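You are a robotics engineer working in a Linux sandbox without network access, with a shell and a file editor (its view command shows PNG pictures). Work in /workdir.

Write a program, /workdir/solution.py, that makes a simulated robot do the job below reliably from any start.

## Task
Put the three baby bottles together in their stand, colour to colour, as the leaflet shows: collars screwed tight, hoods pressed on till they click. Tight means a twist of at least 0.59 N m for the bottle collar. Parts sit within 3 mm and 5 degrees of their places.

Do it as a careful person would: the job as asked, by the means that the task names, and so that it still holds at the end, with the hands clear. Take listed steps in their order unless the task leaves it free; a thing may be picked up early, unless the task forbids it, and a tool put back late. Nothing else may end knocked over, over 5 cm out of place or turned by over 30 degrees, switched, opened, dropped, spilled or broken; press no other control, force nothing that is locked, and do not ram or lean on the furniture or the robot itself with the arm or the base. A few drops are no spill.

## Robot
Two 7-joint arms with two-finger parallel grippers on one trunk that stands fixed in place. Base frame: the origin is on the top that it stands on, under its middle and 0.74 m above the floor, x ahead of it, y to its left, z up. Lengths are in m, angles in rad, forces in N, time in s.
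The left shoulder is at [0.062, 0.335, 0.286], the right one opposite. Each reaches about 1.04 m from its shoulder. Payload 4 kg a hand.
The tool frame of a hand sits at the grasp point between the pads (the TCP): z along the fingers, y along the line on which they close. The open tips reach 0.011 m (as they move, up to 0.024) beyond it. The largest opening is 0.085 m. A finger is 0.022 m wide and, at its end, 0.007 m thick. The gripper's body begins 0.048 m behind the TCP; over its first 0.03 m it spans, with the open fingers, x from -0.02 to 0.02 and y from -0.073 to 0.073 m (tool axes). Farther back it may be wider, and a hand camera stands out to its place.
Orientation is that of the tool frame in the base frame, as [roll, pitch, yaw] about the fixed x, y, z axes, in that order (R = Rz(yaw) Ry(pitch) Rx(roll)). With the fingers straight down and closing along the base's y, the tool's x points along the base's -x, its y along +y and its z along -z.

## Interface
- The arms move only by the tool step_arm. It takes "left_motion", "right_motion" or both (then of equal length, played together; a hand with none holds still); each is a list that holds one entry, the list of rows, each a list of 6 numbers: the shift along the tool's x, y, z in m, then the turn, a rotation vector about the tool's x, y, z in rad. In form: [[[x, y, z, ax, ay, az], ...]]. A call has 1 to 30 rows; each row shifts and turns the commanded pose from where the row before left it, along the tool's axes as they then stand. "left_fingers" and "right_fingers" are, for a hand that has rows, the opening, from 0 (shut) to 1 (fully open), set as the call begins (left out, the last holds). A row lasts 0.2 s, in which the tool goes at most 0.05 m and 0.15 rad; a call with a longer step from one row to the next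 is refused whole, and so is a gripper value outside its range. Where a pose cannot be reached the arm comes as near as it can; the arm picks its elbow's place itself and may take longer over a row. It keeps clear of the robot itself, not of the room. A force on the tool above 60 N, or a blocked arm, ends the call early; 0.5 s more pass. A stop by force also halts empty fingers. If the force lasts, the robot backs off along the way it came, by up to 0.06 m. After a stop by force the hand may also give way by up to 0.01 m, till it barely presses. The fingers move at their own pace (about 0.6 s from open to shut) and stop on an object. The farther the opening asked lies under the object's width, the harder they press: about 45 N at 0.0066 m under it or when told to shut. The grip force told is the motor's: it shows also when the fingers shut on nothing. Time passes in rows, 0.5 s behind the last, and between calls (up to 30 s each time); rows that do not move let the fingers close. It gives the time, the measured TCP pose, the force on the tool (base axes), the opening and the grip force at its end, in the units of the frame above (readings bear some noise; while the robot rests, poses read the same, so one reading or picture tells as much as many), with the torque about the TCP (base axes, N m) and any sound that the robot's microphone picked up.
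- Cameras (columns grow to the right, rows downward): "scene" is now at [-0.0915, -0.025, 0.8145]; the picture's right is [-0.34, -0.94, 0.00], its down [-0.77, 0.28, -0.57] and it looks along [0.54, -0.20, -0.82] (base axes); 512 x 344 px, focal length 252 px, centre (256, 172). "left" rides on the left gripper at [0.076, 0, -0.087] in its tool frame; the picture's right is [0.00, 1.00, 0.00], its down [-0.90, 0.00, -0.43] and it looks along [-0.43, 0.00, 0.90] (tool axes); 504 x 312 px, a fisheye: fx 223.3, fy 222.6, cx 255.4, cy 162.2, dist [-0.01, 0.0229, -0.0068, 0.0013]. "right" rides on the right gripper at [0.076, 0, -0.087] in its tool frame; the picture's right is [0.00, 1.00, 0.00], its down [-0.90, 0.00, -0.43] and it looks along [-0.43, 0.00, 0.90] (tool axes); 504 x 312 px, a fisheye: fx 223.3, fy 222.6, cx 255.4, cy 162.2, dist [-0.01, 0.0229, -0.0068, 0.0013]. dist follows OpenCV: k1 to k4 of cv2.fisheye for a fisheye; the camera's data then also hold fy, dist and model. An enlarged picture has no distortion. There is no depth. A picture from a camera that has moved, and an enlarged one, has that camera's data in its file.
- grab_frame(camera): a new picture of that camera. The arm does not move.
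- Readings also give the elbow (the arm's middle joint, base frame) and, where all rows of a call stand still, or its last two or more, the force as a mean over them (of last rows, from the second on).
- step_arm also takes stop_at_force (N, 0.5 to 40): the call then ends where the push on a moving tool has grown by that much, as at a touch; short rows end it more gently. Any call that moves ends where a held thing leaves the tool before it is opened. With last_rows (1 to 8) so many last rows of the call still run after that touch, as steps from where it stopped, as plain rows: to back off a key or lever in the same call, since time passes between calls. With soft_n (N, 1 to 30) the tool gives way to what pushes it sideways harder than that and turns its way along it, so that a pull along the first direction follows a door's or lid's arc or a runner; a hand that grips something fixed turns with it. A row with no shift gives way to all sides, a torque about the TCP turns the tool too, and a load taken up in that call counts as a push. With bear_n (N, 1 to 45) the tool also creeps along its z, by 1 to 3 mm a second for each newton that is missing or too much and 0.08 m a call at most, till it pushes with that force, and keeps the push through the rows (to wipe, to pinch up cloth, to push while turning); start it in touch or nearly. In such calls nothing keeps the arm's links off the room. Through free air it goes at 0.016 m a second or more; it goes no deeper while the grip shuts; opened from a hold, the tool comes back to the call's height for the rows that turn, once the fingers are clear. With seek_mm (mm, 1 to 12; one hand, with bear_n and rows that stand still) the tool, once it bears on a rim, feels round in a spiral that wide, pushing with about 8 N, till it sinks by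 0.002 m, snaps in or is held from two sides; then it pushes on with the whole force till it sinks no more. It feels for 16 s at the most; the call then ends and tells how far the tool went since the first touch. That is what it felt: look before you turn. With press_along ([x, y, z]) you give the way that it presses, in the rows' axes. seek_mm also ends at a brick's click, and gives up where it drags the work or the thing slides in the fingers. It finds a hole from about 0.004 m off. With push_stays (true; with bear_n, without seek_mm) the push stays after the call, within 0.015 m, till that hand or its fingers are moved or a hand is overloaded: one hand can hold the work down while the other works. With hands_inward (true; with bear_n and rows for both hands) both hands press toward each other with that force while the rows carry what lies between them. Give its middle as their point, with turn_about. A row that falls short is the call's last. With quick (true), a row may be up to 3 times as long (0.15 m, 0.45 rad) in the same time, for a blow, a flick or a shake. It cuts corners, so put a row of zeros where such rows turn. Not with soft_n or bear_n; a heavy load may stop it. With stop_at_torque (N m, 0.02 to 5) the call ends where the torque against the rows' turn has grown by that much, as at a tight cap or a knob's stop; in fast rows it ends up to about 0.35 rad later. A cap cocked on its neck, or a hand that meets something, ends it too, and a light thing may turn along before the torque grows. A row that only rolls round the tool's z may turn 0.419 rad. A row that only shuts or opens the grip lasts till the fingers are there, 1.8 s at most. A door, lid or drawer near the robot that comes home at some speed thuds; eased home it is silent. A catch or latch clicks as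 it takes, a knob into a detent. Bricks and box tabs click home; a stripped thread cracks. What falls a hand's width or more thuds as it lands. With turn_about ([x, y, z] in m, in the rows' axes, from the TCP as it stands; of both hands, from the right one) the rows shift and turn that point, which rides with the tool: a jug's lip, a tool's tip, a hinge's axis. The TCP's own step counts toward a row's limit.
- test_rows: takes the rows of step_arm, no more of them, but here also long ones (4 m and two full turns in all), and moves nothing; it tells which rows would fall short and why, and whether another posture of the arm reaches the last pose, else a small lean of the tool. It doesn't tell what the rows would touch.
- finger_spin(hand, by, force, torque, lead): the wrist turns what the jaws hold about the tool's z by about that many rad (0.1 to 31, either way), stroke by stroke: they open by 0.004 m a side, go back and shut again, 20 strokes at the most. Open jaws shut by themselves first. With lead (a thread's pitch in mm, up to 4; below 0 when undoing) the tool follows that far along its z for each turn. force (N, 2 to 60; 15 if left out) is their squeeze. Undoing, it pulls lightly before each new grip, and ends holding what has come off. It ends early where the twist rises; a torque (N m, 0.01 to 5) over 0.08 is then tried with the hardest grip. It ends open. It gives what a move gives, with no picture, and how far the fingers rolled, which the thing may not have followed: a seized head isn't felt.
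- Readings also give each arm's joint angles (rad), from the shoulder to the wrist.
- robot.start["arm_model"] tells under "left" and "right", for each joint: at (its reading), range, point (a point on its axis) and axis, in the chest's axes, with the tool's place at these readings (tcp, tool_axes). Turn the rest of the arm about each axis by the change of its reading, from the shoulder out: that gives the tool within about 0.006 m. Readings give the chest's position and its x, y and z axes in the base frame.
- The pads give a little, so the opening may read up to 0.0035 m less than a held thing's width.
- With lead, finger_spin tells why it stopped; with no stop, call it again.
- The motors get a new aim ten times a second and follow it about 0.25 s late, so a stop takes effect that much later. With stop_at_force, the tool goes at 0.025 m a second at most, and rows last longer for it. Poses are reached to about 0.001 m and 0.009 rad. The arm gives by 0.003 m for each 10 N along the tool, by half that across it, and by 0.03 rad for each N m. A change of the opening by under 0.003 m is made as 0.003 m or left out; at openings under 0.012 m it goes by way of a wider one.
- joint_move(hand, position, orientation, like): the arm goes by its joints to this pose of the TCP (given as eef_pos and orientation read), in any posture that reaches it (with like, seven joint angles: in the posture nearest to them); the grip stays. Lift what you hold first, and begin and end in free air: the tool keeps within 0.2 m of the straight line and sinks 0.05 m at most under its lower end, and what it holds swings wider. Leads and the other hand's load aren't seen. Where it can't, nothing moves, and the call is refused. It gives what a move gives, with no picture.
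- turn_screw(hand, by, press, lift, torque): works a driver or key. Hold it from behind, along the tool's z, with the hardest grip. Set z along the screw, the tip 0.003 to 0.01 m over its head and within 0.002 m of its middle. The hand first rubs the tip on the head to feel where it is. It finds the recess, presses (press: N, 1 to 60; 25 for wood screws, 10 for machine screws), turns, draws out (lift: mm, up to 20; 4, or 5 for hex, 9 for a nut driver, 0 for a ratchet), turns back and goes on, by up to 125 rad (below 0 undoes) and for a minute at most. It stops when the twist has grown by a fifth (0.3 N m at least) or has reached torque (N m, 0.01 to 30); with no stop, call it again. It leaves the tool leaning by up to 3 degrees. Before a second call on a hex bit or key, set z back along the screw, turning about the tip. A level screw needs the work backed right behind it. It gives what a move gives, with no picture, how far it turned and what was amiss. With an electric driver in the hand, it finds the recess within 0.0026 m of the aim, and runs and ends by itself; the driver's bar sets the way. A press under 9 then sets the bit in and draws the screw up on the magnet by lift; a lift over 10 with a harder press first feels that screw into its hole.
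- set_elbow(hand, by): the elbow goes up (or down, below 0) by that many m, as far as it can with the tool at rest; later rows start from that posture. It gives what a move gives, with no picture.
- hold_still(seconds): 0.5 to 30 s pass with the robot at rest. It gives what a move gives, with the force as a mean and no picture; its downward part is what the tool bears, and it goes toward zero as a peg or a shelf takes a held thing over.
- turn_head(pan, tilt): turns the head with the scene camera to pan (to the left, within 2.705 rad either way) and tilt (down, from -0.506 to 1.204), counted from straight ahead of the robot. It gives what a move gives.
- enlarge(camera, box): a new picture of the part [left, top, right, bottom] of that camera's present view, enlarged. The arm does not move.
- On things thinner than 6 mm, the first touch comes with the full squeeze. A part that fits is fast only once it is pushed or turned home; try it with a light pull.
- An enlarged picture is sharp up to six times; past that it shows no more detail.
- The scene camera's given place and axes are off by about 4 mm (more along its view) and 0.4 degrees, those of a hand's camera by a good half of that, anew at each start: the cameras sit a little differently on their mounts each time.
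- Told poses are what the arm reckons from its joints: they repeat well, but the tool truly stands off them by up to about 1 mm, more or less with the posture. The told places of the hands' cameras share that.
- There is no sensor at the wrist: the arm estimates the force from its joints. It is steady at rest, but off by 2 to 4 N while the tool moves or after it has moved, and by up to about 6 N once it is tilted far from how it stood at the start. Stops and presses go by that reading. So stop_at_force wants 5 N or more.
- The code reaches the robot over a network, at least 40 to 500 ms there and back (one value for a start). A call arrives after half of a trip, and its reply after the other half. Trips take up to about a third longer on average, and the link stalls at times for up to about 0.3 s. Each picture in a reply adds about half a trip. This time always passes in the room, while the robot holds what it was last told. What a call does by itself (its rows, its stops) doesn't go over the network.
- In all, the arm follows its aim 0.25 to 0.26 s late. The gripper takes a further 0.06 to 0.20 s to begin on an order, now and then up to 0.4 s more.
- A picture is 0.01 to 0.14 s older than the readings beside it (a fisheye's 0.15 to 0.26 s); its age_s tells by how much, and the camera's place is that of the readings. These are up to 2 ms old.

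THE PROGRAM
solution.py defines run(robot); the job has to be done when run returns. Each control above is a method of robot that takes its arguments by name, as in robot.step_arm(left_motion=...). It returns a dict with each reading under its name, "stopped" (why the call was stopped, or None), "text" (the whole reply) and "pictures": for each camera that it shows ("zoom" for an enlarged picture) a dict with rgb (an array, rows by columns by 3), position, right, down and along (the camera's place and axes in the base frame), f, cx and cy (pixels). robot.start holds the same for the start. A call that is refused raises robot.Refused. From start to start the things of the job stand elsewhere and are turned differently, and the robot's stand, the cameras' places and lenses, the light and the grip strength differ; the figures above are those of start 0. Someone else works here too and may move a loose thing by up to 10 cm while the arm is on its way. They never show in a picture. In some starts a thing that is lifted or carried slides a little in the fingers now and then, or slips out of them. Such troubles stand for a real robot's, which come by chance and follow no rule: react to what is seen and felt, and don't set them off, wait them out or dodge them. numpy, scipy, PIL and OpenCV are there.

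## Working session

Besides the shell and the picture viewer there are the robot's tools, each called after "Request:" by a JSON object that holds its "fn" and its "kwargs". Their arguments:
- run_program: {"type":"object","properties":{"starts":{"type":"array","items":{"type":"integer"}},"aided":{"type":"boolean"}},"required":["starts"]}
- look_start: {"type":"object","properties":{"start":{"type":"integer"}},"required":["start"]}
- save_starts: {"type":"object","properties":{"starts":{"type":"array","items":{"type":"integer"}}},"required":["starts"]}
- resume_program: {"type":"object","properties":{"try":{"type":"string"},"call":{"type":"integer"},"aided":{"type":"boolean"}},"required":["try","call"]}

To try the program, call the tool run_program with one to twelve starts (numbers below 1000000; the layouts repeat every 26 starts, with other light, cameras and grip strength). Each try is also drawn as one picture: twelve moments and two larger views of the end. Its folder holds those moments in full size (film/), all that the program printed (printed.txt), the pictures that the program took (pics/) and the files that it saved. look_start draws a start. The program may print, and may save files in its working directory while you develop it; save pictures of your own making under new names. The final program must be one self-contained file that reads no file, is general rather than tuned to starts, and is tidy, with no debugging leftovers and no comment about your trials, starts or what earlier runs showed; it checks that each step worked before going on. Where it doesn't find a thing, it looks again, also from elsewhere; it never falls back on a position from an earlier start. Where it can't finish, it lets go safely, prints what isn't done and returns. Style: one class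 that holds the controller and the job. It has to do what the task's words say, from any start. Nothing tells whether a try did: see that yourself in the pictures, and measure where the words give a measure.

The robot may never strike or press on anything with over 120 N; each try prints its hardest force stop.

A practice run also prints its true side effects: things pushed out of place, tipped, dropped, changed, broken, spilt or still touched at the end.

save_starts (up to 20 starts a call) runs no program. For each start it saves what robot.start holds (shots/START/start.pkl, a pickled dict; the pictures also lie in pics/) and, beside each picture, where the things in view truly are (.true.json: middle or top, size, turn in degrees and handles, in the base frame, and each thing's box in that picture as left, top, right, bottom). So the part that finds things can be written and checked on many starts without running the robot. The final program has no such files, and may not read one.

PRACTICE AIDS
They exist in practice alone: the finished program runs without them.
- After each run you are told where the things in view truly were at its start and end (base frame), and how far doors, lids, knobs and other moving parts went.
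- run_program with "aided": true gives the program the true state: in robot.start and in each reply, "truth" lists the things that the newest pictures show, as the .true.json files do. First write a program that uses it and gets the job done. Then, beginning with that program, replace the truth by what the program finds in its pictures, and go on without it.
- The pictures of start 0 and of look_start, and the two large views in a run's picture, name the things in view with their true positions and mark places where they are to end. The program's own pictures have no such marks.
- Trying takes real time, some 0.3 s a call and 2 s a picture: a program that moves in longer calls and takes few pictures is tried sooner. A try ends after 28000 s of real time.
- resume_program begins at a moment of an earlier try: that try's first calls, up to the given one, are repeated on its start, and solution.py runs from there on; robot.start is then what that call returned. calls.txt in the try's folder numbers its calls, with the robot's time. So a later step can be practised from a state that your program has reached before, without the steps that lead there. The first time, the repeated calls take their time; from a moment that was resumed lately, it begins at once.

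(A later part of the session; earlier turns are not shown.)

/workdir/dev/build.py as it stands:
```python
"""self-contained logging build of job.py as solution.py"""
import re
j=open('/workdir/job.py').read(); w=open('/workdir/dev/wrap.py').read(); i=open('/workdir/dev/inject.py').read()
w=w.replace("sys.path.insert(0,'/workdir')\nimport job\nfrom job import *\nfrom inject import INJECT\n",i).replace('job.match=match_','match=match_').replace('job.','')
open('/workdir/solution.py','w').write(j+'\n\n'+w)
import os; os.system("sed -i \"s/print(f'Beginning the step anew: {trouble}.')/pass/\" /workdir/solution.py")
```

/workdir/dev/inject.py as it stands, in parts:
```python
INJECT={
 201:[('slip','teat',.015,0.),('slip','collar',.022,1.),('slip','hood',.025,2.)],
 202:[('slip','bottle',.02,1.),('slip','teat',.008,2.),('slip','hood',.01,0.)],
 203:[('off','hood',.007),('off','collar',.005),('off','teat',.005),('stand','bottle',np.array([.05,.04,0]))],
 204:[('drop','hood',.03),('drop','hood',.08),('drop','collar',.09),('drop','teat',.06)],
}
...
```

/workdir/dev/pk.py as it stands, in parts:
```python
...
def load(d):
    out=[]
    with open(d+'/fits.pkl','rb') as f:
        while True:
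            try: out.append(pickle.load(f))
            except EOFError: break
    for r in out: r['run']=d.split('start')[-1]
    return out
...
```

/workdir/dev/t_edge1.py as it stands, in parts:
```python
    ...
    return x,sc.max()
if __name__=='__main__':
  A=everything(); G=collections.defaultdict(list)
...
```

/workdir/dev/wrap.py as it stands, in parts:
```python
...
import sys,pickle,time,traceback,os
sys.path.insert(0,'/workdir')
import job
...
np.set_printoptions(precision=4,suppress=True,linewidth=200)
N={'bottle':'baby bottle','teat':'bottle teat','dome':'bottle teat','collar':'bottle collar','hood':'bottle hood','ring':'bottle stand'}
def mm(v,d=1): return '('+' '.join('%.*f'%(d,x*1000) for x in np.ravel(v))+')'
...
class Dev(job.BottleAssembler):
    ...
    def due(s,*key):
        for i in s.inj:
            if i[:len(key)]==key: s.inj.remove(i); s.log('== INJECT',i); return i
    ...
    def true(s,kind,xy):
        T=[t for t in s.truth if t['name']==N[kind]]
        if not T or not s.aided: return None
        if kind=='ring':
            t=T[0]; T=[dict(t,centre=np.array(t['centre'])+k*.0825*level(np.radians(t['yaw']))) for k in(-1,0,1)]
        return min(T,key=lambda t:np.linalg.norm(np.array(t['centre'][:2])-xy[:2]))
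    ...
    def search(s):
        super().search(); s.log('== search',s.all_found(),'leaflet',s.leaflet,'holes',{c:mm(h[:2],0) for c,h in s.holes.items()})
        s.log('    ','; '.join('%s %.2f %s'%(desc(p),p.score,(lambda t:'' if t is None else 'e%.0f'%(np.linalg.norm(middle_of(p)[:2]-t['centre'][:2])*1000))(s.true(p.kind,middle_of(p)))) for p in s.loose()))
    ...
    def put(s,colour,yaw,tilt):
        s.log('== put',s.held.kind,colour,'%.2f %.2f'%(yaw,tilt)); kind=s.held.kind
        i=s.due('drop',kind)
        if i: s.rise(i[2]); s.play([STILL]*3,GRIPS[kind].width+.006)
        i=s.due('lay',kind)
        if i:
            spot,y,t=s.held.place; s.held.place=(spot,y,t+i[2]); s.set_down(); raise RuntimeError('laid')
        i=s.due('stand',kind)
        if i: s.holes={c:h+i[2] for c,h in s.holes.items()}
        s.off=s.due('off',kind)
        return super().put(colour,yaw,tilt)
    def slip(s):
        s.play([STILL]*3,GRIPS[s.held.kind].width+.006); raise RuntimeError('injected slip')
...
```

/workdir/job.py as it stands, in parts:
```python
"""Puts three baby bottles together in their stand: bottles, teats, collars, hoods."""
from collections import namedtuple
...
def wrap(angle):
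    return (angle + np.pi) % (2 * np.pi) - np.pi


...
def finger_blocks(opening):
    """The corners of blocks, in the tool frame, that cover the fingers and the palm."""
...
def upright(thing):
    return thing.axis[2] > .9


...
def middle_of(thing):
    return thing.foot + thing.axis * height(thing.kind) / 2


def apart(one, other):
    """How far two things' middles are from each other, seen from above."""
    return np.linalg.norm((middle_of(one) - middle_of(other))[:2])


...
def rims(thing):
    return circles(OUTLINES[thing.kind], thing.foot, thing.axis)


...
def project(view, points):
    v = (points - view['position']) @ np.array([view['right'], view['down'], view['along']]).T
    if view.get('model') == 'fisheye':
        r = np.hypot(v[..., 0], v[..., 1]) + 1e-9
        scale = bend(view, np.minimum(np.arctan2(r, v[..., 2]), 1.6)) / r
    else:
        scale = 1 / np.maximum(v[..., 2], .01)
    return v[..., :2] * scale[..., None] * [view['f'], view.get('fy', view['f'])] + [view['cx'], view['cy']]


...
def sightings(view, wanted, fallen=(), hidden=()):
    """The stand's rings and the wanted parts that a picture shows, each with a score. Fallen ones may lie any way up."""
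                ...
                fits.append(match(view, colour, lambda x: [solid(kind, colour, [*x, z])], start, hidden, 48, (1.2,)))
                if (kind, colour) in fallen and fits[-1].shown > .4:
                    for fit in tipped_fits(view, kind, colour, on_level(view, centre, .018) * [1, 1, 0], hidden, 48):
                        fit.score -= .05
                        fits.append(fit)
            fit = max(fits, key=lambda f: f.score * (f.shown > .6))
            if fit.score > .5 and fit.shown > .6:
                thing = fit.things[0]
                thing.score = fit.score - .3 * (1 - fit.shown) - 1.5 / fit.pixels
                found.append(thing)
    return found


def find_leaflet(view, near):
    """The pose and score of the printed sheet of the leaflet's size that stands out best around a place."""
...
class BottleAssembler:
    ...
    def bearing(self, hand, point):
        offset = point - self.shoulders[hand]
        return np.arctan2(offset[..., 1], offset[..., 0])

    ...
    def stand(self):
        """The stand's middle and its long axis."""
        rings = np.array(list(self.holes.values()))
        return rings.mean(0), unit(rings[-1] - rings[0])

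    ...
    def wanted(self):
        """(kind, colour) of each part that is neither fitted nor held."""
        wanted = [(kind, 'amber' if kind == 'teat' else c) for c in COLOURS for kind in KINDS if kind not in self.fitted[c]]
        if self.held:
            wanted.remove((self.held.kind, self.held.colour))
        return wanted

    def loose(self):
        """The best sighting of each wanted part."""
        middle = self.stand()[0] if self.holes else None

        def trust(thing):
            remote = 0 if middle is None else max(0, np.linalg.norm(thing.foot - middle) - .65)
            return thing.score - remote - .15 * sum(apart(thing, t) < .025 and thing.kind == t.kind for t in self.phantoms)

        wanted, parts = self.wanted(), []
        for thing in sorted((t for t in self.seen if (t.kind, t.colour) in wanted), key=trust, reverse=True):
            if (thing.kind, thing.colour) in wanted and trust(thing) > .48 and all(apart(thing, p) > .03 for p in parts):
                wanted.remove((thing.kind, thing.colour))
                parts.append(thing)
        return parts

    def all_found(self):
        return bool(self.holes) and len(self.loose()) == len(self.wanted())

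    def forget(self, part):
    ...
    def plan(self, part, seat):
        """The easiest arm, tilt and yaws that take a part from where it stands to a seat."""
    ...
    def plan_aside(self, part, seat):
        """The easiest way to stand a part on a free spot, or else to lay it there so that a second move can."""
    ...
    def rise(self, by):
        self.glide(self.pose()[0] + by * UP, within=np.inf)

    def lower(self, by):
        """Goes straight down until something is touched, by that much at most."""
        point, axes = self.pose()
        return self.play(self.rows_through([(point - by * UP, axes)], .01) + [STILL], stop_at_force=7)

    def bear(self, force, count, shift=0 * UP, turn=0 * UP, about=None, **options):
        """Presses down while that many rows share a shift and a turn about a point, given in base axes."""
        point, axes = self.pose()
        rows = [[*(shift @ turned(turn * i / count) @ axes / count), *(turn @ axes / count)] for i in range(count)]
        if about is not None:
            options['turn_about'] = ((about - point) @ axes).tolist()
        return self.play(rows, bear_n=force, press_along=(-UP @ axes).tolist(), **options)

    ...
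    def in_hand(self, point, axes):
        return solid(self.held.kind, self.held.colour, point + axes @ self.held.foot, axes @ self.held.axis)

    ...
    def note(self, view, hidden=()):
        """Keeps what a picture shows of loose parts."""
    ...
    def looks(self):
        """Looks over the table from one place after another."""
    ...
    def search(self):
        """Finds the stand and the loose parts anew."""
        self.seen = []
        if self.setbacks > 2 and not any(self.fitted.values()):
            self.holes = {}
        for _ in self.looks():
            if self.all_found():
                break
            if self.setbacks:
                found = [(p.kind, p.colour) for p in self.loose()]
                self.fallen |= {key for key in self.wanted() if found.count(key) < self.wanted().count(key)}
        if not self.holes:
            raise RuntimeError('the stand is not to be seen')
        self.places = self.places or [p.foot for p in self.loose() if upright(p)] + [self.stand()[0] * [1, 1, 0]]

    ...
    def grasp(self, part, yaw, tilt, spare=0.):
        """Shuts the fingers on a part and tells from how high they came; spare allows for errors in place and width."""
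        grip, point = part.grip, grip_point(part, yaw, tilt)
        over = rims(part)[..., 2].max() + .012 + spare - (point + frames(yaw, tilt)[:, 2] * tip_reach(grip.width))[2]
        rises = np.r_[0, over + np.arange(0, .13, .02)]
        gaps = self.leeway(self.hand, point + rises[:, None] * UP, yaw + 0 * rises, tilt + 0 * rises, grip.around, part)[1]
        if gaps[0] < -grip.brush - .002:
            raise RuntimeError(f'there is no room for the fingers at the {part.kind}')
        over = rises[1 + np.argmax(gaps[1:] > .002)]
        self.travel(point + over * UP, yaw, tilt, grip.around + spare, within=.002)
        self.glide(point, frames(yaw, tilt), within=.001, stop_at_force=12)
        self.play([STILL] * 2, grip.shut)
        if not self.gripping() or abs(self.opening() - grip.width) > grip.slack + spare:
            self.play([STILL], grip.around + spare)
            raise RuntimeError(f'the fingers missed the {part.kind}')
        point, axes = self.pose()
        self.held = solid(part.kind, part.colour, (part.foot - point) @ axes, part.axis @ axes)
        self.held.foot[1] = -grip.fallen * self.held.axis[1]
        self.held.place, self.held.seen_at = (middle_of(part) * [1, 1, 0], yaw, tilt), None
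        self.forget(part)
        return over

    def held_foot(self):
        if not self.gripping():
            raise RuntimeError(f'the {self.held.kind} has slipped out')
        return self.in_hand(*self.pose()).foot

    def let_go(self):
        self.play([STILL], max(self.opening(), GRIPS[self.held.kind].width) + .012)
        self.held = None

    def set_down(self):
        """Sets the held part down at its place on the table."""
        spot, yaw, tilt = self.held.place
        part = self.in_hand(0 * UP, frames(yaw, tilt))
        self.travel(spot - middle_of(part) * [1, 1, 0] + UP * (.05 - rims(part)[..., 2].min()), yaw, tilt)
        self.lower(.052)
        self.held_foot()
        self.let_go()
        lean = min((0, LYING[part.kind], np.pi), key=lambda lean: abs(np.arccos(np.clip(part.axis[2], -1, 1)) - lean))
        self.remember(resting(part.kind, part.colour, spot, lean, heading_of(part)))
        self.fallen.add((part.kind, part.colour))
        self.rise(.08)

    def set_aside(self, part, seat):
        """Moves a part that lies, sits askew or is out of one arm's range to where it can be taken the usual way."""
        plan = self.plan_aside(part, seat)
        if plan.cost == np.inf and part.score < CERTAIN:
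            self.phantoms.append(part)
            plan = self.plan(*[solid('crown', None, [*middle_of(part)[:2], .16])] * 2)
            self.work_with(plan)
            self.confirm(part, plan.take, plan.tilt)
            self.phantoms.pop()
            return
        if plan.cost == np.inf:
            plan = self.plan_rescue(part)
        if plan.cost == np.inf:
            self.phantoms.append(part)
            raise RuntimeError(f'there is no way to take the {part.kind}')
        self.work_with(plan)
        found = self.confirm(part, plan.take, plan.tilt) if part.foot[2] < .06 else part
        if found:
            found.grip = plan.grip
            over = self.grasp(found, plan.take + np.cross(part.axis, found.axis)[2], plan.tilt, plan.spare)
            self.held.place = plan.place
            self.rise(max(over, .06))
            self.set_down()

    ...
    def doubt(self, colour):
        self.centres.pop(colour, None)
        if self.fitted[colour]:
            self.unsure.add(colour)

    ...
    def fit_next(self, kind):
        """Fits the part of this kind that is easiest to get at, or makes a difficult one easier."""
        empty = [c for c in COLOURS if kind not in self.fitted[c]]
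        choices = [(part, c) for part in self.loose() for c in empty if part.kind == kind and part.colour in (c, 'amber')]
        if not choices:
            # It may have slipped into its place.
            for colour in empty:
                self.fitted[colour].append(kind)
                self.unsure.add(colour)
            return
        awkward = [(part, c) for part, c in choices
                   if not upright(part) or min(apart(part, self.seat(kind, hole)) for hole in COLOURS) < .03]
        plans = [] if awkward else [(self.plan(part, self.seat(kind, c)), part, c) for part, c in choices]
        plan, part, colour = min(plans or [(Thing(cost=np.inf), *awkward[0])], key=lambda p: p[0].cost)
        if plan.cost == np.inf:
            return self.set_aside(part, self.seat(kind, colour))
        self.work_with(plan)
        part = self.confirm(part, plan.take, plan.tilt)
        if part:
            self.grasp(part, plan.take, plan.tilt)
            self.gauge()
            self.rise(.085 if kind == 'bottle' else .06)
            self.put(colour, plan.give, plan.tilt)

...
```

```bash
cd /workdir; cat > dev/t_sure.py <<'E'
import sys,glob,json,pickle,os
sys.path.insert(0,'/workdir')
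from job import *
from multiprocessing import Pool
cv2.setNumThreads(1)
N={'baby bottle':'bottle','bottle teat':'teat','bottle collar':'collar','bottle hood':'hood'}
def truth(s):
    T={}
    for c in('scene','left','right'):
        for t in json.load(open(f'/workdir/shots/{s%26}/pics/000_{c}.true.json'))['things']: T[(t['name'],tuple(t['centre']))]=t
    return list(T.values())
def view(f):
    v={k:(np.array(x) if isinstance(x,list) else x) for k,x in json.load(open(f[:-3]+'json')).items()}
    v['rgb']=cv2.imread(f)[...,::-1].copy(); v['name']=os.path.basename(f)[:-4]; return v
def first_search(d):
    out=[]
    for f in sorted(glob.glob(d+'/pics/*.png')):
        if '/000_' in f: continue
        z=json.load(open(f[:-3]+'json'))['position'][2]
        if z<.42: break
        out.append(view(f))
    return out
def fingers(b,v):
    L=b.lenses['left']; A=np.array([L[k] for k in('right','down','along')]); W=np.array([v[k] for k in('right','down','along')])
    axes=W.T@A; p=v['position']-axes@L['position']
    return [p+k@axes.T for k in finger_blocks(.085)]
def one(d):
    s=int(d.split('start')[1]); V=first_search(d)
    b=BottleAssembler(Thing(Refused=KeyError,start=pickle.load(open(f'/workdir/shots/{s%26}/start.pkl','rb'))))
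    T=truth(s); P=[(N[t['name']],np.array(t['centre'][:2])) for t in T if t['name'] in N]
    st=np.array([t for t in T if 'stand' in t['name']][0]['centre'][:2])
    R=[]; i=0
    while i<len(V):
        v=V[i]
        if 'scene' in v['name']:
            views=V[i+1:i+10]; i+=10
            if b.leaflet is None:
                sure=[t for w in views for t in sightings(w,b.wanted()) if t.kind in('collar','hood','ring')]
                spots=[t.foot for t in sorted(sure,key=lambda t:-t.score)[:12]]
                if spots:
                    pose,score=find_leaflet(v,np.median(spots,axis=0)); b.leaflet=pose if score>.7 else None
            hid=[]
        else: views=V[i:i+4]; i+=4; hid=fingers(b,v)
        n=len(b.seen)
        for w in views:
            m=len(b.seen); b.note(w,hid)
            for t in b.seen[m:]: t.view=w['name']; t.eye=w['position']
        for t in b.seen[n:]:
            t.look=i; t.err=min([np.linalg.norm(t.foot[:2]-p) for k,p in P if k==t.kind]+[9]); t.any=min(np.linalg.norm(t.foot[:2]-p) for k,p in P); t.far=np.linalg.norm(t.foot[:2]-st); t.grip=None
        R.append((i,b.all_found(),[b.seen.index(t) if 0 else id(t) for t in b.loose()]))
    for t in b.seen: t.chosen=id(t) in R[-1][2]
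    return d,dict(seen=b.seen,looks=[(a,c) for a,c,_ in R],P=P,st=st,leaflet=b.leaflet,holes=b.holes)
if __name__=='__main__':
    ds=[d for p in('023','026','031','033','039','040','048') for d in sorted(glob.glob(f'/workdir/runs/{p}_start*'))]
    with Pool(2) as p: out=dict(p.map(one,ds,1))
    pickle.dump(out,open('/tmp/sure.pkl','wb'))
E
time python dev/t_sure.py; python - <<'E'
import pickle,numpy as np
D=pickle.load(open('/tmp/sure.pkl','rb'))
for d,r in D.items():
    ch=[t for t in r['seen'] if t.chosen]
    ph=sorted([t for t in r['seen'] if t.kind!='ring' and t.any>.04],key=lambda t:-t.score)
    print(d[-12:],len(r['looks']),r['looks'][-1][1],'low',' '.join('%s%.2f'%(t.kind[0],t.score) for t in sorted(ch,key=lambda t:t.score)[:3]),'BAD',[(t.kind,round(t.score,2),round(t.err,2)) for t in ch if t.err>.02],'ph',' '.join('%s%.2f@%.2f'%(t.colour[0]+t.kind[0],t.score,t.far) for t in ph[:4]))
E
```

```text
/023_start53 1 True low c0.86 c0.87 c0.87 BAD [] ph gb0.57@0.08 bb0.48@0.01 pb0.48@1.02
/023_start55 1 True low c0.79 c0.82 c0.84 BAD [] ph at0.44@0.23
/023_start59 4 True low c0.81 c0.82 c0.83 BAD [] ph bc0.68@0.94 at0.54@0.45 gb0.50@0.08 bc0.50@1.02
/023_start62 1 True low c0.71 c0.73 c0.75 BAD [] ph at0.39@0.93
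/023_start66 1 True low t0.59 c0.74 c0.75 BAD [] ph bh0.50@0.85
/023_start68 2 True low b0.55 c0.74 t0.75 BAD [] ph 
/023_start72 1 True low t0.54 c0.68 t0.70 BAD [] ph bc0.67@1.04
/023_start76 2 True low c0.81 c0.83 b0.85 BAD [] ph at0.41@1.03
026_start104 1 True low t0.64 t0.68 c0.73 BAD [] ph bh0.49@0.89
026_start106 1 True low t0.70 t0.71 c0.71 BAD [] ph bb0.72@0.90 at0.59@0.84 at0.58@0.84
026_start108 2 True low c0.74 c0.75 t0.75 BAD [] ph bh0.49@0.88 pb0.48@0.09 bb0.43@0.75
026_start109 2 True low c0.77 c0.77 t0.82 BAD [] ph bc0.68@0.90 at0.46@0.40 at0.45@0.40
026_start110 1 True low b0.82 c0.82 c0.83 BAD [] ph pb0.56@0.08 gb0.50@0.08 bb0.49@0.02 at0.47@1.12
026_start112 1 True low t0.68 c0.69 t0.71 BAD [] ph 
031_start104 1 True low t0.64 t0.68 c0.73 BAD [] ph gb0.69@1.19 bh0.49@0.89
031_start106 1 True low t0.70 t0.71 c0.71 BAD [] ph bb0.72@0.90 at0.59@0.84 at0.58@0.84
031_start108 3 True low c0.73 c0.75 t0.76 BAD [] ph bb0.51@0.90 bh0.49@0.88 pb0.48@0.09 bb0.43@0.75
031_start243 1 True low t0.80 c0.82 c0.82 BAD [] ph at0.66@0.41 pb0.61@0.08 at0.45@0.42
031_start245 1 True low b0.64 c0.74 c0.77 BAD [] ph 
031_start246 1 True low t0.70 c0.70 c0.71 BAD [] ph at0.63@0.46
031_start247 1 True low t0.82 c0.82 b0.83 BAD [] ph pb0.60@0.09 bb0.50@0.02 gb0.49@0.08
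031_start249 1 True low t0.60 c0.73 c0.74 BAD [] ph bb0.69@0.98 at0.46@1.01
031_start251 1 True low t0.72 c0.74 c0.75 BAD [] ph 
031_start252 2 True low t0.61 t0.65 c0.76 BAD [] ph bc0.71@1.01 bb0.43@0.72
033_start313 1 True low t0.81 c0.82 c0.83 BAD [] ph gb0.57@0.08 at0.51@1.18 bb0.50@0.02 pc0.50@1.12
033_start315 1 True low c0.80 c0.82 c0.83 BAD [] ph at0.43@0.62
033_start317 2 True low c0.77 c0.78 c0.81 BAD [] ph bc0.66@0.87
033_start318 1 True low c0.82 c0.83 c0.83 BAD [] ph gb0.53@0.08 pb0.51@0.08 bb0.49@0.02 at0.42@0.38
033_start319 4 True low c0.81 c0.84 c0.85 BAD [] ph bb0.72@0.86 gh0.69@1.21 at0.62@0.85 at0.53@1.00
033_start320 1 True low c0.70 c0.72 t0.74 BAD [] ph 
033_start322 1 True low c0.69 c0.73 h0.75 BAD [] ph 
033_start326 1 True low t0.56 c0.72 c0.72 BAD [] ph 
033_start328 6 True low t0.73 t0.76 c0.78 BAD [] ph gc0.50@1.23
033_start331 1 True low c0.75 t0.75 t0.76 BAD [] ph at0.46@0.88
033_start332 1 True low t0.57 c0.67 c0.71 BAD [] ph bc0.67@1.04
033_start333 1 True low c0.63 c0.81 c0.82 BAD [] ph bb0.53@0.01 gb0.49@0.08
039_start520 1 True low t0.57 t0.61 c0.73 BAD [] ph bh0.51@0.90 bb0.50@0.76 bh0.48@0.90 bb0.47@0.76
039_start521 1 True low t0.79 c0.82 c0.82 BAD [] ph pb0.57@0.08
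039_start522 1 True low t0.66 t0.68 t0.68 BAD [] ph bc0.69@0.94
039_start523 1 True low c0.81 c0.83 c0.85 BAD [] ph 
039_start524 3 True low c0.72 t0.75 c0.75 BAD [] ph pb0.60@0.08 bh0.49@0.88 bc0.49@0.92 bh0.49@0.88
039_start525 2 True low c0.77 c0.78 t0.83 BAD [] ph bc0.67@0.89
039_start526 1 True low c0.81 c0.82 c0.82 BAD [] ph gb0.58@0.08 bb0.49@0.01
039_start527 4 True low c0.82 c0.82 t0.82 BAD [] ph gh0.76@1.23 gh0.75@1.23 bc0.70@0.93 at0.68@0.66
039_start528 1 True low t0.70 c0.75 h0.75 BAD [] ph 
039_start529 1 True low c0.80 c0.83 c0.84 BAD [] ph bb0.55@0.01 pb0.49@0.09 pc0.49@1.05
039_start530 1 True low c0.75 c0.76 c0.77 BAD [] ph 
039_start531 1 True low b0.64 c0.73 c0.75 BAD [] ph 
040_start532 1 True low t0.57 t0.60 h0.64 BAD [] ph 
040_start533 1 True low c0.78 b0.79 c0.79 BAD [] ph pb0.60@0.07 gb0.56@0.09 bb0.50@0.01
040_start534 1 True low t0.65 c0.76 c0.77 BAD [] ph 
040_start535 1 True low t0.54 c0.72 t0.72 BAD [] ph bb0.74@0.95 bb0.72@0.95 at0.49@0.89
040_start536 2 True low b0.53 t0.72 t0.74 BAD [] ph 
040_start537 1 True low h0.55 t0.57 t0.69 BAD [] ph bb0.75@1.08 gh0.54@1.22 bh0.48@0.87
040_start538 2 True low t0.69 t0.72 c0.73 BAD [] ph bb0.71@0.96 bb0.45@0.72
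040_start539 1 True low c0.78 t0.79 c0.80 BAD [] ph 
040_start540 1 True low t0.59 t0.66 c0.71 BAD [] ph at0.47@0.58
040_start541 1 True low c0.62 t0.76 c0.81 BAD [] ph at0.45@0.43
040_start542 1 True low t0.69 t0.70 b0.71 BAD [] ph 
040_start543 1 True low t0.67 c0.73 c0.76 BAD [] ph at0.37@0.56
048_start544 2 True low c0.80 c0.80 b0.82 BAD [] ph pb0.55@0.09
048_start545 1 True low t0.66 t0.68 t0.72 BAD [] ph at0.45@0.41
048_start546 1 True low t0.58 t0.64 c0.71 BAD [] ph bh0.49@0.89
048_start547 1 True low c0.81 b0.83 c0.84 BAD [] ph at0.48@0.81 at0.47@0.81 at0.44@0.48 at0.44@0.48
048_start548 1 True low c0.72 c0.72 t0.72 BAD [] ph bc0.70@0.95 bc0.69@0.95
048_start549 1 True low c0.80 c0.83 c0.84 BAD [] ph 
048_start550 3 True low t0.76 c0.77 c0.78 BAD [] ph bb0.52@0.90 bh0.49@0.90 pb0.47@0.09 bb0.45@0.76
048_start551 2 True low t0.64 c0.74 c0.76 BAD [] ph bc0.66@0.87 at0.57@0.46 at0.57@0.47 at0.55@0.47
048_start552 1 True low c0.78 c0.81 c0.82 BAD [] ph pb0.62@0.08 bb0.49@0.01
048_start553 2 True low b0.70 t0.80 c0.80 BAD [('bottle', np.float64(0.7), np.float64(0.9))] ph bb0.70@0.87 bc0.69@0.92 gb0.49@0.08 pb0.46@0.84
048_start554 1 True low c0.70 t0.73 c0.74 BAD [] ph 
048_start555 1 True low c0.77 c0.80 c0.82 BAD [] ph 
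real	2m4.673s
user	3m51.808s
sys	0m10.211s
```

```bash
cd /workdir; python - <<'E'
import pickle,numpy as np
D=pickle.load(open('/tmp/sure.pkl','rb'))
real={k:{0:[],1:[]} for k in('bottle','teat','collar','hood')}; err={0:[],1:[]}; pair=[]
for d,r in D.items():
    S=[t for t in r['seen'] if t.kind!='ring']
    for k,p in r['P']:
        m=[t for t in S if t.kind==k and np.linalg.norm(t.foot[:2]-p)<.025]
        for look in {t.look for t in m}:
            b=max([t for t in m if t.look==look],key=lambda t:t.score); h=int(b.eye[2]<.7)
            real[k][h].append(b.score); err[h].append(np.linalg.norm(b.foot[:2]-p))
        for a in m:
            for b in m:
                if a.look<b.look: pair.append(np.linalg.norm(a.foot-b.foot))
    ph=[t for t in S if t.err>.025]
    for t in ph:
        two=[u for u in ph if u.kind==t.kind and u.colour==t.colour and np.linalg.norm(u.eye-t.eye)>.1 and np.linalg.norm(u.foot-t.foot)<.02]
        if two or (t.score>.6 and t.far<.75): print(d[-12:],t.view,t.colour,t.kind,'%.2f far%.2f any%.3f'%(t.score,t.far,t.any),['%.2f'%u.score for u in two])
for k in real:
    for h in (0,1): print(k,'hand' if h else 'scene',len(real[k][h]),np.round(np.percentile(real[k][h],[0,5,25,50,75]),2))
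for h in err: print(np.round(np.percentile(err[h],[50,95,100]),4))
print(np.round(np.percentile(pair,[50,95,100]),4))
E
```

```text
026_start106 016_zoom blue bottle 0.76 far0.24 any0.013 []
031_start106 016_zoom blue bottle 0.76 far0.24 any0.013 []
031_start243 016_zoom amber teat 0.66 far0.41 any0.223 []
031_start243 017_zoom pink bottle 0.61 far0.08 any0.090 []
031_start246 016_zoom amber teat 0.63 far0.46 any0.085 []
031_start247 016_zoom pink bottle 0.60 far0.09 any0.106 []
033_start317 023_zoom pink hood 0.61 far0.25 any0.001 []
033_start328 016_zoom blue bottle 0.70 far0.36 any0.016 ['0.58']
033_start328 016_zoom green bottle 0.74 far0.30 any0.014 []
033_start328 025_zoom pink bottle 0.72 far0.18 any0.017 ['0.79']
033_start328 043_zoom blue bottle 0.58 far0.37 any0.004 ['0.70']
033_start328 048_zoom pink bottle 0.79 far0.17 any0.016 ['0.72']
033_start331 016_zoom blue bottle 0.74 far0.35 any0.009 []
039_start521 013_zoom blue bottle 0.68 far0.27 any0.018 []
039_start521 016_zoom blue bottle 0.68 far0.27 any0.018 []
039_start524 032_zoom pink bottle 0.60 far0.08 any0.098 []
039_start527 013_zoom amber teat 0.68 far0.66 any0.511 []
040_start536 025_zoom pink bottle 0.71 far0.18 any0.014 []
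040_start538 025_zoom blue bottle 0.74 far0.37 any0.025 []
040_start542 016_zoom pink bottle 0.61 far0.40 any0.004 []
048_start548 016_zoom green bottle 0.72 far0.28 any0.008 []
048_start552 016_zoom pink bottle 0.62 far0.08 any0.121 []
bottle scene 186 [0.53 0.76 0.83 0.86 0.88]
bottle hand 63 [0.7  0.78 0.84 0.87 0.88]
teat scene 207 [0.54 0.59 0.72 0.77 0.84]
teat hand 76 [0.61 0.64 0.74 0.8  0.85]
collar scene 213 [0.62 0.69 0.73 0.76 0.8 ]
collar hand 83 [0.7  0.72 0.75 0.78 0.81]
hood scene 216 [0.55 0.75 0.83 0.87 0.9 ]
hood hand 75 [0.81 0.83 0.86 0.9  0.91]
[0.006  0.0128 0.0195]
[0.0026 0.0065 0.0105]
[0.0051 0.0133 0.0186]
```

```bash
cd /workdir; python - <<'E'
s=open('job.py').read()
def rep(a,b):
    global s
    assert s.count(a)==1,(s.count(a),a); s=s.replace(a,b)
rep("""                thing.score = fit.score - .3 * (1 - fit.shown) - 1.5 / fit.pixels
""","""                thing.score, thing.eye = fit.score - .3 * (1 - fit.shown) - 1.5 / fit.pixels, view['position']
""")
rep('''    def loose(self):
        """The best sighting of each wanted part."""
        middle = self.stand()[0] if self.holes else None

        def trust(thing):
            remote = 0 if middle is None else max(0, np.linalg.norm(thing.foot - middle) - .65)
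            return thing.score - remote - .15 * sum(apart(thing, t) < .025 and thing.kind == t.kind for t in self.phantoms)

        wanted, parts = self.wanted(), []
        for thing in sorted((t for t in self.seen if (t.kind, t.colour) in wanted), key=trust, reverse=True):
            if (thing.kind, thing.colour) in wanted and trust(thing) > .48 and all(apart(thing, p) > .03 for p in parts):
                wanted.remove((thing.kind, thing.colour))
                parts.append(thing)
        return parts

    def all_found(self):
        return bool(self.holes) and len(self.loose()) == len(self.wanted())
''','''    def trust(self, thing):
        """A sighting's score, lessened if it is far from the stand or has been looked for in vain."""
        remote = max(0, np.linalg.norm(thing.foot - self.stand()[0]) - .65) if self.holes else 0
        return thing.score - 2 * remote - .15 * sum(apart(thing, t) < .025 and thing.kind == t.kind for t in self.phantoms)

    def loose(self):
        """The best sighting of each wanted part."""
        wanted, parts = self.wanted(), []
        likely = [t for t in self.seen if (t.kind, t.colour) in wanted and self.trust(t) > .48]
        for thing in sorted(likely, key=self.trust, reverse=True):
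            if (thing.kind, thing.colour) in wanted and all(apart(thing, p) > .03 for p in parts):
                wanted.remove((thing.kind, thing.colour))
                parts.append(thing)
        return parts

    def trusted(self, least):
        """The loose parts that are trusted this much; it counts for a part if it was seen there from elsewhere too."""
        def borne_out(part):
            return any(t.kind == part.kind and apart(t, part) < .02 and np.linalg.norm(t.eye - part.eye) > .1
                       for t in self.seen)

        return [p for p in self.loose() if self.trust(p) + .1 * borne_out(p) > least]
''')
rep('''        """Finds the stand and the loose parts anew."""''','''        """Finds the stand and the loose parts anew, and looks on while any of them is in doubt."""''')
rep('''        for _ in self.looks():
            if self.all_found():
                break
''','''        for count, _ in enumerate(self.looks()):
            if self.holes and len(self.trusted(.78 - .015 * count)) == len(self.wanted()):
                break
''')
rep("[p.foot for p in self.loose() if upright(p)] + [self.stand()[0] * [1, 1, 0]]","[p.foot for p in self.trusted(.7) if upright(p)] + [self.stand()[0] * [1, 1, 0]]")
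rep("self.held.place, self.held.seen_at = (middle_of(part) * [1, 1, 0], yaw, tilt), None","self.held.places, self.held.seen_at = [(middle_of(part) * [1, 1, 0], yaw, tilt)], None")
rep('''        """Sets the held part down at its place on the table."""
        spot, yaw, tilt = self.held.place
''','''        """Sets the held part down at the first of its places; the last one is where it was taken."""
        spot, yaw, tilt = self.held.places[0]
''')
rep('''        self.lower(.052)
        self.held_foot()
        self.let_go()
''','''        if not self.lower(.052):
            self.bear(5, 7)
        self.held_foot()
        if rims(self.in_hand(*self.pose()))[..., 2].min() < -.016 and len(self.held.places) > 1:
            del self.held.places[0]
            self.places = sorted(self.places, key=lambda p: np.linalg.norm(p - self.stand()[0]))[:-1]
            raise RuntimeError(f'there is no table under the {part.kind}')
        self.let_go()
''')
rep("self.held.place = plan.place","self.held.places.insert(0, plan.place)")
rep("self.rise(.085 if kind == 'bottle' else .06)","self.rise(.125 if kind == 'bottle' else .06)")
open('job.py','w').write(s)
w=open('dev/wrap.py').read()
w=w.replace("s.all_found(),","len(s.trusted(.7)),len(s.wanted()),").replace("spot,y,t=s.held.place; s.held.place=(spot,y,t+i[2])","spot,y,t=s.held.places[0]; s.held.places=[(spot,y,t+i[2])]")
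w=w.replace("    def slip(s):","""    def plan_aside(s,part,seat):
        p=super().plan_aside(part,seat); i=p.cost<1e9 and s.due('void')
        if i: p.place=(np.array([*i[1],0.]),s.bearing(p.hand,np.array([*i[1],0.])),p.place[2])
        return p
    def slip(s):""")
open('dev/wrap.py','w').write(w)
E
grep -n "held.place\b\|all_found" job.py dev/wrap.py; awk 'length>125' job.py; sed -i 's/b.all_found()/len(b.trusted(.78-.015*len(R)))==12/' dev/t_sure.py; time python dev/t_sure.py; python - <<'E'
import pickle,numpy as np
D=pickle.load(open('/tmp/sure.pkl','rb'))
print(' '.join(d.split('start')[1]+':'+''.join('+' if c else '-' for a,c in r['looks']) for d,r in D.items()))
print([(d,t.kind) for d,r in D.items() for t in r['seen'] if t.chosen and t.err>.02])
E
```

```text
53:+ 55:+ 59:---+ 62:- 66:- 68:-- 72:- 76:-+ 104:- 106:- 108:-+ 109:-+ 110:+ 112:- 104:- 106:- 108:--+ 243:+ 245:- 246:- 247:+ 249:- 251:- 252:-- 313:+ 315:+ 317:-+ 318:+ 319:---+ 320:- 322:- 326:- 328:----++ 331:- 332:- 333:- 520:- 521:+ 522:- 523:+ 524:--+ 525:-+ 526:+ 527:---+ 528:- 529:+ 530:- 531:- 532:- 533:+ 534:- 535:- 536:-- 537:- 538:-- 539:+ 540:- 541:- 542:- 543:- 544:-+ 545:- 546:- 547:+ 548:- 549:+ 550:--+ 551:-- 552:- 553:-- 554:- 555:-
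[]
real	2m1.914s
user	3m46.802s
sys	0m9.570s
```

```bash
cd /workdir; cp job.py dev/job_v9.py; cat >> dev/inject.py <<'E'
INJECT.update({579:[('slip','teat',.015,0.),('slip','collar',.022,1.),('void',(.6,.3))]})
E
python dev/build.py; python -c "import ast;ast.parse(open('solution.py').read())"; cat dev/tl.sh
```

```text
#!/bin/bash
# compact view of tighten steps
sed 's/stopped in row/ST/; s/([a-z]* hand): //; s/the commanded pose.*//; s/the torque grew by the amount asked/TORQ/; s/stops so far: [0-9]*//' $1 | grep -v "REL" | cut -c1-150
```

Request:
{"fn": "run_program", "kwargs": {"starts": [553,579,201,202,204,411], "aided": true}}

```text
start 553: the program ran to its end; ended at 1007 s after 585 calls; force stops 0; side effects: none; picture: runs/049_start553/film.png
truly, at the start (base frame, m): bottle stand middle [0.185, 0.34, 0.017], turned 90.0 degrees; baby bottle middle [0.079, 0.459, 0.055], turned 63.0 degrees; bottle teat middle [0.282, 0.4, 0.021], turned 109.0 degrees; baby bottle middle [0.178, 0.525, 0.055], turned -71.0 degrees; bottle teat middle [0.319, 0.493, 0.021], turned 60.0 degrees; baby bottle middle [0.175, 0.652, 0.055], turned 8.0 degrees; bottle teat middle [0.248, 0.529, 0.021], turned 23.0 degrees; bottle collar middle [0.373, 0.299, 0.009], turned 65.0 degrees; bottle hood middle [0.003, 0.126, 0.022], turned 108.0 degrees; bottle collar middle [0.105, 0.203, 0.009], turned 93.0 degrees; bottle hood middle [0.291, 0.194, 0.022], turned -151.0 degrees; bottle collar middle [0.332, 0.009, 0.009], turned -40.0 degrees; bottle hood middle [0.145, 0.049, 0.022], turned -12.0 degrees
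truly, at the end (base frame, m): bottle stand middle [0.189, 0.338, 0.017], turned 90.0 degrees; baby bottle middle [0.19, 0.256, 0.061], turned -80.0 degrees; bottle teat middle [0.188, 0.421, 0.129], turned 105.0 degrees; baby bottle middle [0.19, 0.338, 0.061], turned -152.0 degrees; bottle teat middle [0.191, 0.257, 0.129], turned -40.0 degrees; baby bottle middle [0.189, 0.421, 0.061], turned 25.0 degrees; bottle teat middle [0.19, 0.339, 0.129], turned -44.0 degrees; bottle collar middle [0.19, 0.256, 0.111], turned 158.0 degrees; bottle hood middle [0.19, 0.256, 0.136], turned 32.0 degrees; bottle collar middle [0.19, 0.338, 0.111], turned -40.0 degrees; bottle hood middle [0.19, 0.338, 0.136], turned 106.0 degrees; bottle collar middle [0.189, 0.421, 0.111], turned 179.0 degrees; bottle hood middle [0.189, 0.421, 0.136], turned 93.0 degrees
All three bottles are put together.
real 1392s ['+-+', '-+-+', '++', 'the hood does not click@555']

start 579: the program ran to its end; ended at 3077 s after 2213 calls; force stops 0; side effects: none; picture: runs/049_start579/film.png
truly, at the start (base frame, m): bottle stand middle [0.185, 0.34, 0.017], turned 90.0 degrees; baby bottle middle [0.079, 0.459, 0.055], turned 63.0 degrees; bottle teat middle [0.282, 0.4, 0.021], turned 109.0 degrees; baby bottle middle [0.178, 0.525, 0.055], turned -71.0 degrees; bottle teat middle [0.319, 0.493, 0.021], turned 60.0 degrees; baby bottle middle [0.175, 0.652, 0.055], turned 8.0 degrees; bottle teat middle [0.248, 0.529, 0.021], turned 23.0 degrees; bottle collar middle [0.373, 0.299, 0.009], turned 65.0 degrees; bottle hood middle [0.003, 0.126, 0.022], turned 108.0 degrees; bottle collar middle [0.105, 0.203, 0.009], turned 93.0 degrees; bottle hood middle [0.291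, 0.194, 0.022], turned -151.0 degrees; bottle collar middle [0.332, 0.009, 0.009], turned -40.0 degrees; bottle hood middle [0.145, 0.049, 0.022], turned -12.0 degrees
truly, at the end (base frame, m): bottle stand middle [0.187, 0.332, 0.017], turned 89.0 degrees; baby bottle middle [0.185, 0.251, 0.061], turned -46.0 degrees; bottle teat middle [0.189, 0.414, 0.129], turned 53.0 degrees; baby bottle middle [0.187, 0.331, 0.061], turned -84.0 degrees; bottle teat middle [0.185, 0.251, 0.13], turned -4.0 degrees; baby bottle middle [0.189, 0.414, 0.061], turned -36.0 degrees; bottle teat middle [0.187, 0.331, 0.129], turned -12.0 degrees; bottle collar middle [0.355, 1.594, 0.024], turned -91.0 degrees; bottle hood middle [0.003, 0.126, 0.022], turned 108.0 degrees; bottle collar middle [0.187, 0.331, 0.111], turned -34.0 degrees; bottle hood middle [0.291, 0.194, 0.022], turned -151.0 degrees; bottle collar middle [0.189, 0.414, 0.111], turned 172.0 degrees; bottle hood middle [0.145, 0.049, 0.022], turned -12.0 degrees
Not done: the collar at the pink place is not checked; the pink bottle has no hood; the blue bottle has no hood; the green bottle has no hood.
real 3098s ['injected slip@103', 'the teat is not in the g@135', 'injected slip@235', 'the collar is not in the@260', '--++', '++', 'the collar is not in the@579', 'the collar is not in the@666', 'the collar is not in the@753', 'the collar is not in the@850', 'the collar is not in the@927', 'the collar is not in the@1014', 'the collar is not in the@1091', 'the collar is not in the@1173', 'the collar is not in the@1255', 'the collar is not in the@1347', 'the collar is not in the@1439', 'the collar is not in the@1526', 'the collar is not in the@1613', 'the collar is not in the@1700', 'the collar is not in the@1782',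 'the collar is not in the@1874', 'the collar is not in the@1961', 'the collar is not in the@2038', 'the collar is not in the@2125']

start 201: the program ran to its end; ended at 1255 s after 819 calls; force stops 0; side effects: none; picture: runs/049_start201/film.png
truly, at the start (base frame, m): bottle stand middle [0.396, -0.364, 0.017], turned -46.0 degrees; baby bottle middle [0.638, -0.427, 0.055], turned -91.0 degrees; bottle teat middle [0.236, -0.417, 0.021], turned -22.0 degrees; baby bottle middle [0.54, -0.359, 0.055], turned 96.0 degrees; bottle teat middle [0.346, -0.496, 0.021], turned 80.0 degrees; baby bottle middle [0.41, -0.685, 0.055], turned 25.0 degrees; bottle teat middle [0.541, -0.59, 0.021], turned -160.0 degrees; bottle collar middle [0.391, -0.554, 0.009], turned -138.0 degrees; bottle hood middle [0.132, -0.112, 0.022], turned 166.0 degrees; bottle collar middle [0.209, -0.07, 0.009], turned 18.0 degrees; bottle hood middle [0.216, -0.182, 0.022], turned -23.0 degrees; bottle collar middle [0.375, -0.226, 0.009], turned 142.0 degrees; bottle hood middle [0.085, -0.211, 0.022], turned -133.0 degrees; bottle leaflet middle [0.664, -0.239, 0.133], turned -44.0 degrees
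truly, at the end (base frame, m): bottle stand middle [0.392, -0.36, 0.017], turned -45.0 degrees; baby bottle middle [0.335, -0.301, 0.061], turned -112.0 degrees; bottle teat middle [0.451, -0.418, 0.129], turned -15.0 degrees; baby bottle middle [0.392, -0.36, 0.061], turned 16.0 degrees; bottle teat middle [0.335, -0.301, 0.129], turned 113.0 degrees; baby bottle middle [0.45, -0.419, 0.061], turned 57.0 degrees; bottle teat middle [0.393, -0.361, 0.129], turned 142.0 degrees; bottle collar middle [0.335, -0.301, 0.111], turned 2.0 degrees; bottle hood middle [0.335, -0.301, 0.136], turned -180.0 degrees; bottle collar middle [0.392, -0.36, 0.111], turned 43.0 degrees; bottle hood middle [0.392, -0.36, 0.136], turned -70.0 degrees; bottle collar middle [0.45, -0.419, 0.111], turned -69.0 degrees; bottle hood middle [0.45, -0.419, 0.136], turned 138.0 degrees
All three bottles are put together.
real 1675s ['injected slip@107', 'the teat is not in the p@129', 'injected slip@224', 'the collar is not in the@266', '---++', '++', '++', 'injected slip@684', 'the hood is not in the p@701']

start 202: the program ran to its end; ended at 1584 s after 1089 calls; force stops 1, the hardest at 82 N; side effects: none; picture: runs/049_start202/film.png
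truly, at the start (base frame, m): bottle stand middle [0.555, 0.436, 0.017], turned -132.0 degrees; baby bottle middle [0.668, 0.262, 0.055], turned 30.0 degrees; bottle teat middle [0.55, 0.08, 0.021], turned 149.0 degrees; baby bottle middle [0.62, 0.349, 0.055], turned -131.0 degrees; baby bottle middle [0.72, 0.567, 0.055], turned -85.0 degrees; bottle teat middle [0.544, 0.274, 0.021], turned -57.0 degrees; bottle collar middle [0.471, 0.239, 0.009], turned 142.0 degrees; bottle hood middle [0.237, 0.357, 0.022], turned 177.0 degrees; bottle collar middle [0.343, 0.059, 0.009], turned 18.0 degrees; bottle hood middle [0.393, 0.14, 0.022], turned 58.0 degrees; bottle collar middle [0.359, 0.223, 0.009], turned 65.0 degrees; bottle hood middle [0.613, 0.142, 0.022], turned -26.0 degrees; bottle leaflet middle [0.392, 0.598, 0.133], turned 59.0 degrees
truly, at the end (base frame, m): bottle stand middle [0.486, 0.339, 0.017], turned -143.0 degrees; baby bottle middle [0.552, 0.389, 0.061], turned -9.0 degrees; bottle teat middle [0.677, 0.445, 0.124], turned -149.0 degrees; baby bottle middle [0.677, 0.445, 0.055], turned -18.0 degrees; bottle teat middle [0.422, 0.289, 0.129], turned -175.0 degrees; baby bottle middle [0.421, 0.289, 0.061], turned -155.0 degrees; bottle teat middle [0.552, 0.389, 0.129], turned -79.0 degrees; bottle collar middle [0.552, 0.389, 0.111], turned -73.0 degrees; bottle hood middle [0.237, 0.357, 0.022], turned 177.0 degrees; bottle collar middle [0.677, 0.445, 0.111], turned 161.0 degrees; bottle hood middle [0.326, 0.051, 0.022], turned 27.0 degrees; bottle collar middle [0.421, 0.289, 0.111], turned -151.0 degrees; bottle hood middle [0.613, 0.142, 0.022], turned -26.0 degrees
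Not done: the blue bottle is not in the stand; the blue bottle has no teat; the blue bottle has no collar; the pink bottle has no hood; the blue bottle has no hood; the green bottle has no hood.
real 2037s ['injected slip@46', 'the bottle is not in the@68', 'the pink bottle is not w@105', 'the pink bottle is not w@132', 'the pink bottle is not w@159', 'injected slip@253', '++', '+-+', 'the blue place in the st@499', 'the teat is not in the b@525', 'the bottle is not in the@620', 'the blue bottle is not w@726', 'the blue bottle is not w@801', 'the blue bottle is not w@876', 'the blue bottle is not w@946', 'the blue bottle is not w@1016', 'the blue bottle is not w@1086']

start 204: the program ran to its end; ended at 1485 s after 794 calls; force stops 0; side effects: none; picture: runs/049_start204/film.png
truly, at the start (base frame, m): bottle stand middle [0.571, -0.113, 0.017], turned 2.0 degrees; baby bottle middle [0.874, -0.088, 0.055], turned 38.0 degrees; bottle teat middle [0.307, -0.133, 0.021], turned 154.0 degrees; baby bottle middle [0.763, -0.334, 0.055], turned 97.0 degrees; bottle teat middle [0.665, -0.28, 0.021], turned -55.0 degrees; baby bottle middle [0.748, -0.106, 0.055], turned 124.0 degrees; bottle teat middle [0.578, -0.247, 0.021], turned 102.0 degrees; bottle collar middle [0.369, -0.23, 0.009], turned -114.0 degrees; bottle hood middle [0.175, -0.174, 0.022], turned -69.0 degrees; bottle collar middle [0.222, -0.061, 0.009], turned 97.0 degrees; bottle hood middle [0.488, -0.323, 0.022], turned -8.0 degrees; bottle collar middle [0.553, -0.021, 0.009], turned 54.0 degrees; bottle hood middle [0.25, 0.055, 0.022], turned 78.0 degrees; bottle leaflet middle [0.564, 0.152, 0.133], turned -7.0 degrees
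truly, at the end (base frame, m): bottle stand middle [0.562, -0.114, 0.017], turned 2.0 degrees; baby bottle middle [0.48, -0.117, 0.061], turned -16.0 degrees; bottle teat middle [0.563, -0.114, 0.129], turned 23.0 degrees; baby bottle middle [0.563, -0.114, 0.061], turned 12.0 degrees; bottle teat middle [0.48, -0.117, 0.129], turned -65.0 degrees; baby bottle middle [0.645, -0.11, 0.061], turned 98.0 degrees; bottle teat middle [0.645, -0.11, 0.129], turned 97.0 degrees; bottle collar middle [0.48, -0.117, 0.111], turned 36.0 degrees; bottle hood middle [0.48, -0.117, 0.136], turned -47.0 degrees; bottle collar middle [0.563, -0.114, 0.111], turned 113.0 degrees; bottle hood middle [0.563, -0.114, 0.136], turned 55.0 degrees; bottle collar middle [0.645, -0.11, 0.111], turned 159.0 degrees; bottle hood middle [0.645, -0.11, 0.136], turned 21.0 degrees
All three bottles are put together.
real 2014s ['the fingers missed the t@86', 'the teat has slipped out@117', 'the collar has slipped o@203', 'the collar is not in the@225', '----++', '-++', '++', 'the hood has slipped out@610', 'the hood is not in the b@627', 'the hood has slipped out@678', 'the hood is not in the b@695']

start 411: the program ran to its end; ended at 1288 s after 641 calls; force stops 0; side effects: none; picture: runs/049_start411/film.png
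truly, at the start (base frame, m): bottle stand middle [0.215, -0.04, 0.017], turned -90.0 degrees; baby bottle middle [0.165, -0.236, 0.055], turned -156.0 degrees; bottle teat middle [0.303, -0.067, 0.021], turned 91.0 degrees; baby bottle middle [0.375, -0.283, 0.055], turned -69.0 degrees; bottle teat middle [0.156, -0.325, 0.021], turned 97.0 degrees; baby bottle middle [0.329, -0.147, 0.055], turned -91.0 degrees; bottle teat middle [0.123, -0.118, 0.021], turned 157.0 degrees; bottle collar middle [0.036, 0.103, 0.009], turned 138.0 degrees; bottle hood middle [0.309, 0.174, 0.022], turned -45.0 degrees; bottle collar middle [0.366, 0.298, 0.009], turned -105.0 degrees; bottle hood middle [0.322, 0.061, 0.022], turned 51.0 degrees; bottle collar middle [0.111, 0.019, 0.009], turned 91.0 degrees; bottle hood middle [0.213, 0.19, 0.022], turned -157.0 degrees; bottle leaflet middle [0.509, 0.022, 0.133], turned -90.0 degrees; mirror pane middle [0.36, -0.588, 0.093], turned 0.0 degrees; slotted block middle [0.36, -0.59, 0.015], turned 0.0 degrees
truly, at the end (base frame, m): bottle stand middle [0.216, -0.04, 0.017], turned -88.0 degrees; baby bottle middle [0.214, 0.043, 0.061], turned 144.0 degrees; bottle teat middle [0.213, 0.042, 0.129], turned 15.0 degrees; baby bottle middle [0.217, -0.039, 0.061], turned -10.0 degrees; bottle teat middle [0.217, -0.04, 0.129], turned 27.0 degrees; baby bottle middle [0.219, -0.122, 0.061], turned -155.0 degrees; bottle teat middle [0.218, -0.121, 0.129], turned 69.0 degrees; bottle collar middle [0.214, 0.043, 0.111], turned -90.0 degrees; bottle hood middle [0.214, 0.043, 0.136], turned -64.0 degrees; bottle collar middle [0.217, -0.039, 0.111], turned 147.0 degrees; bottle hood middle [0.217, -0.039, 0.136], turned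 27.0 degrees; bottle collar middle [0.219, -0.122, 0.111], turned 56.0 degrees; bottle hood middle [0.219, -0.122, 0.136], turned -177.0 degrees
All three bottles are put together.
real 1763s ['injected@119', 'injected@210', '+--+', 'collar slid 4', '++', '++', 'injected@543', 'rescue']
```

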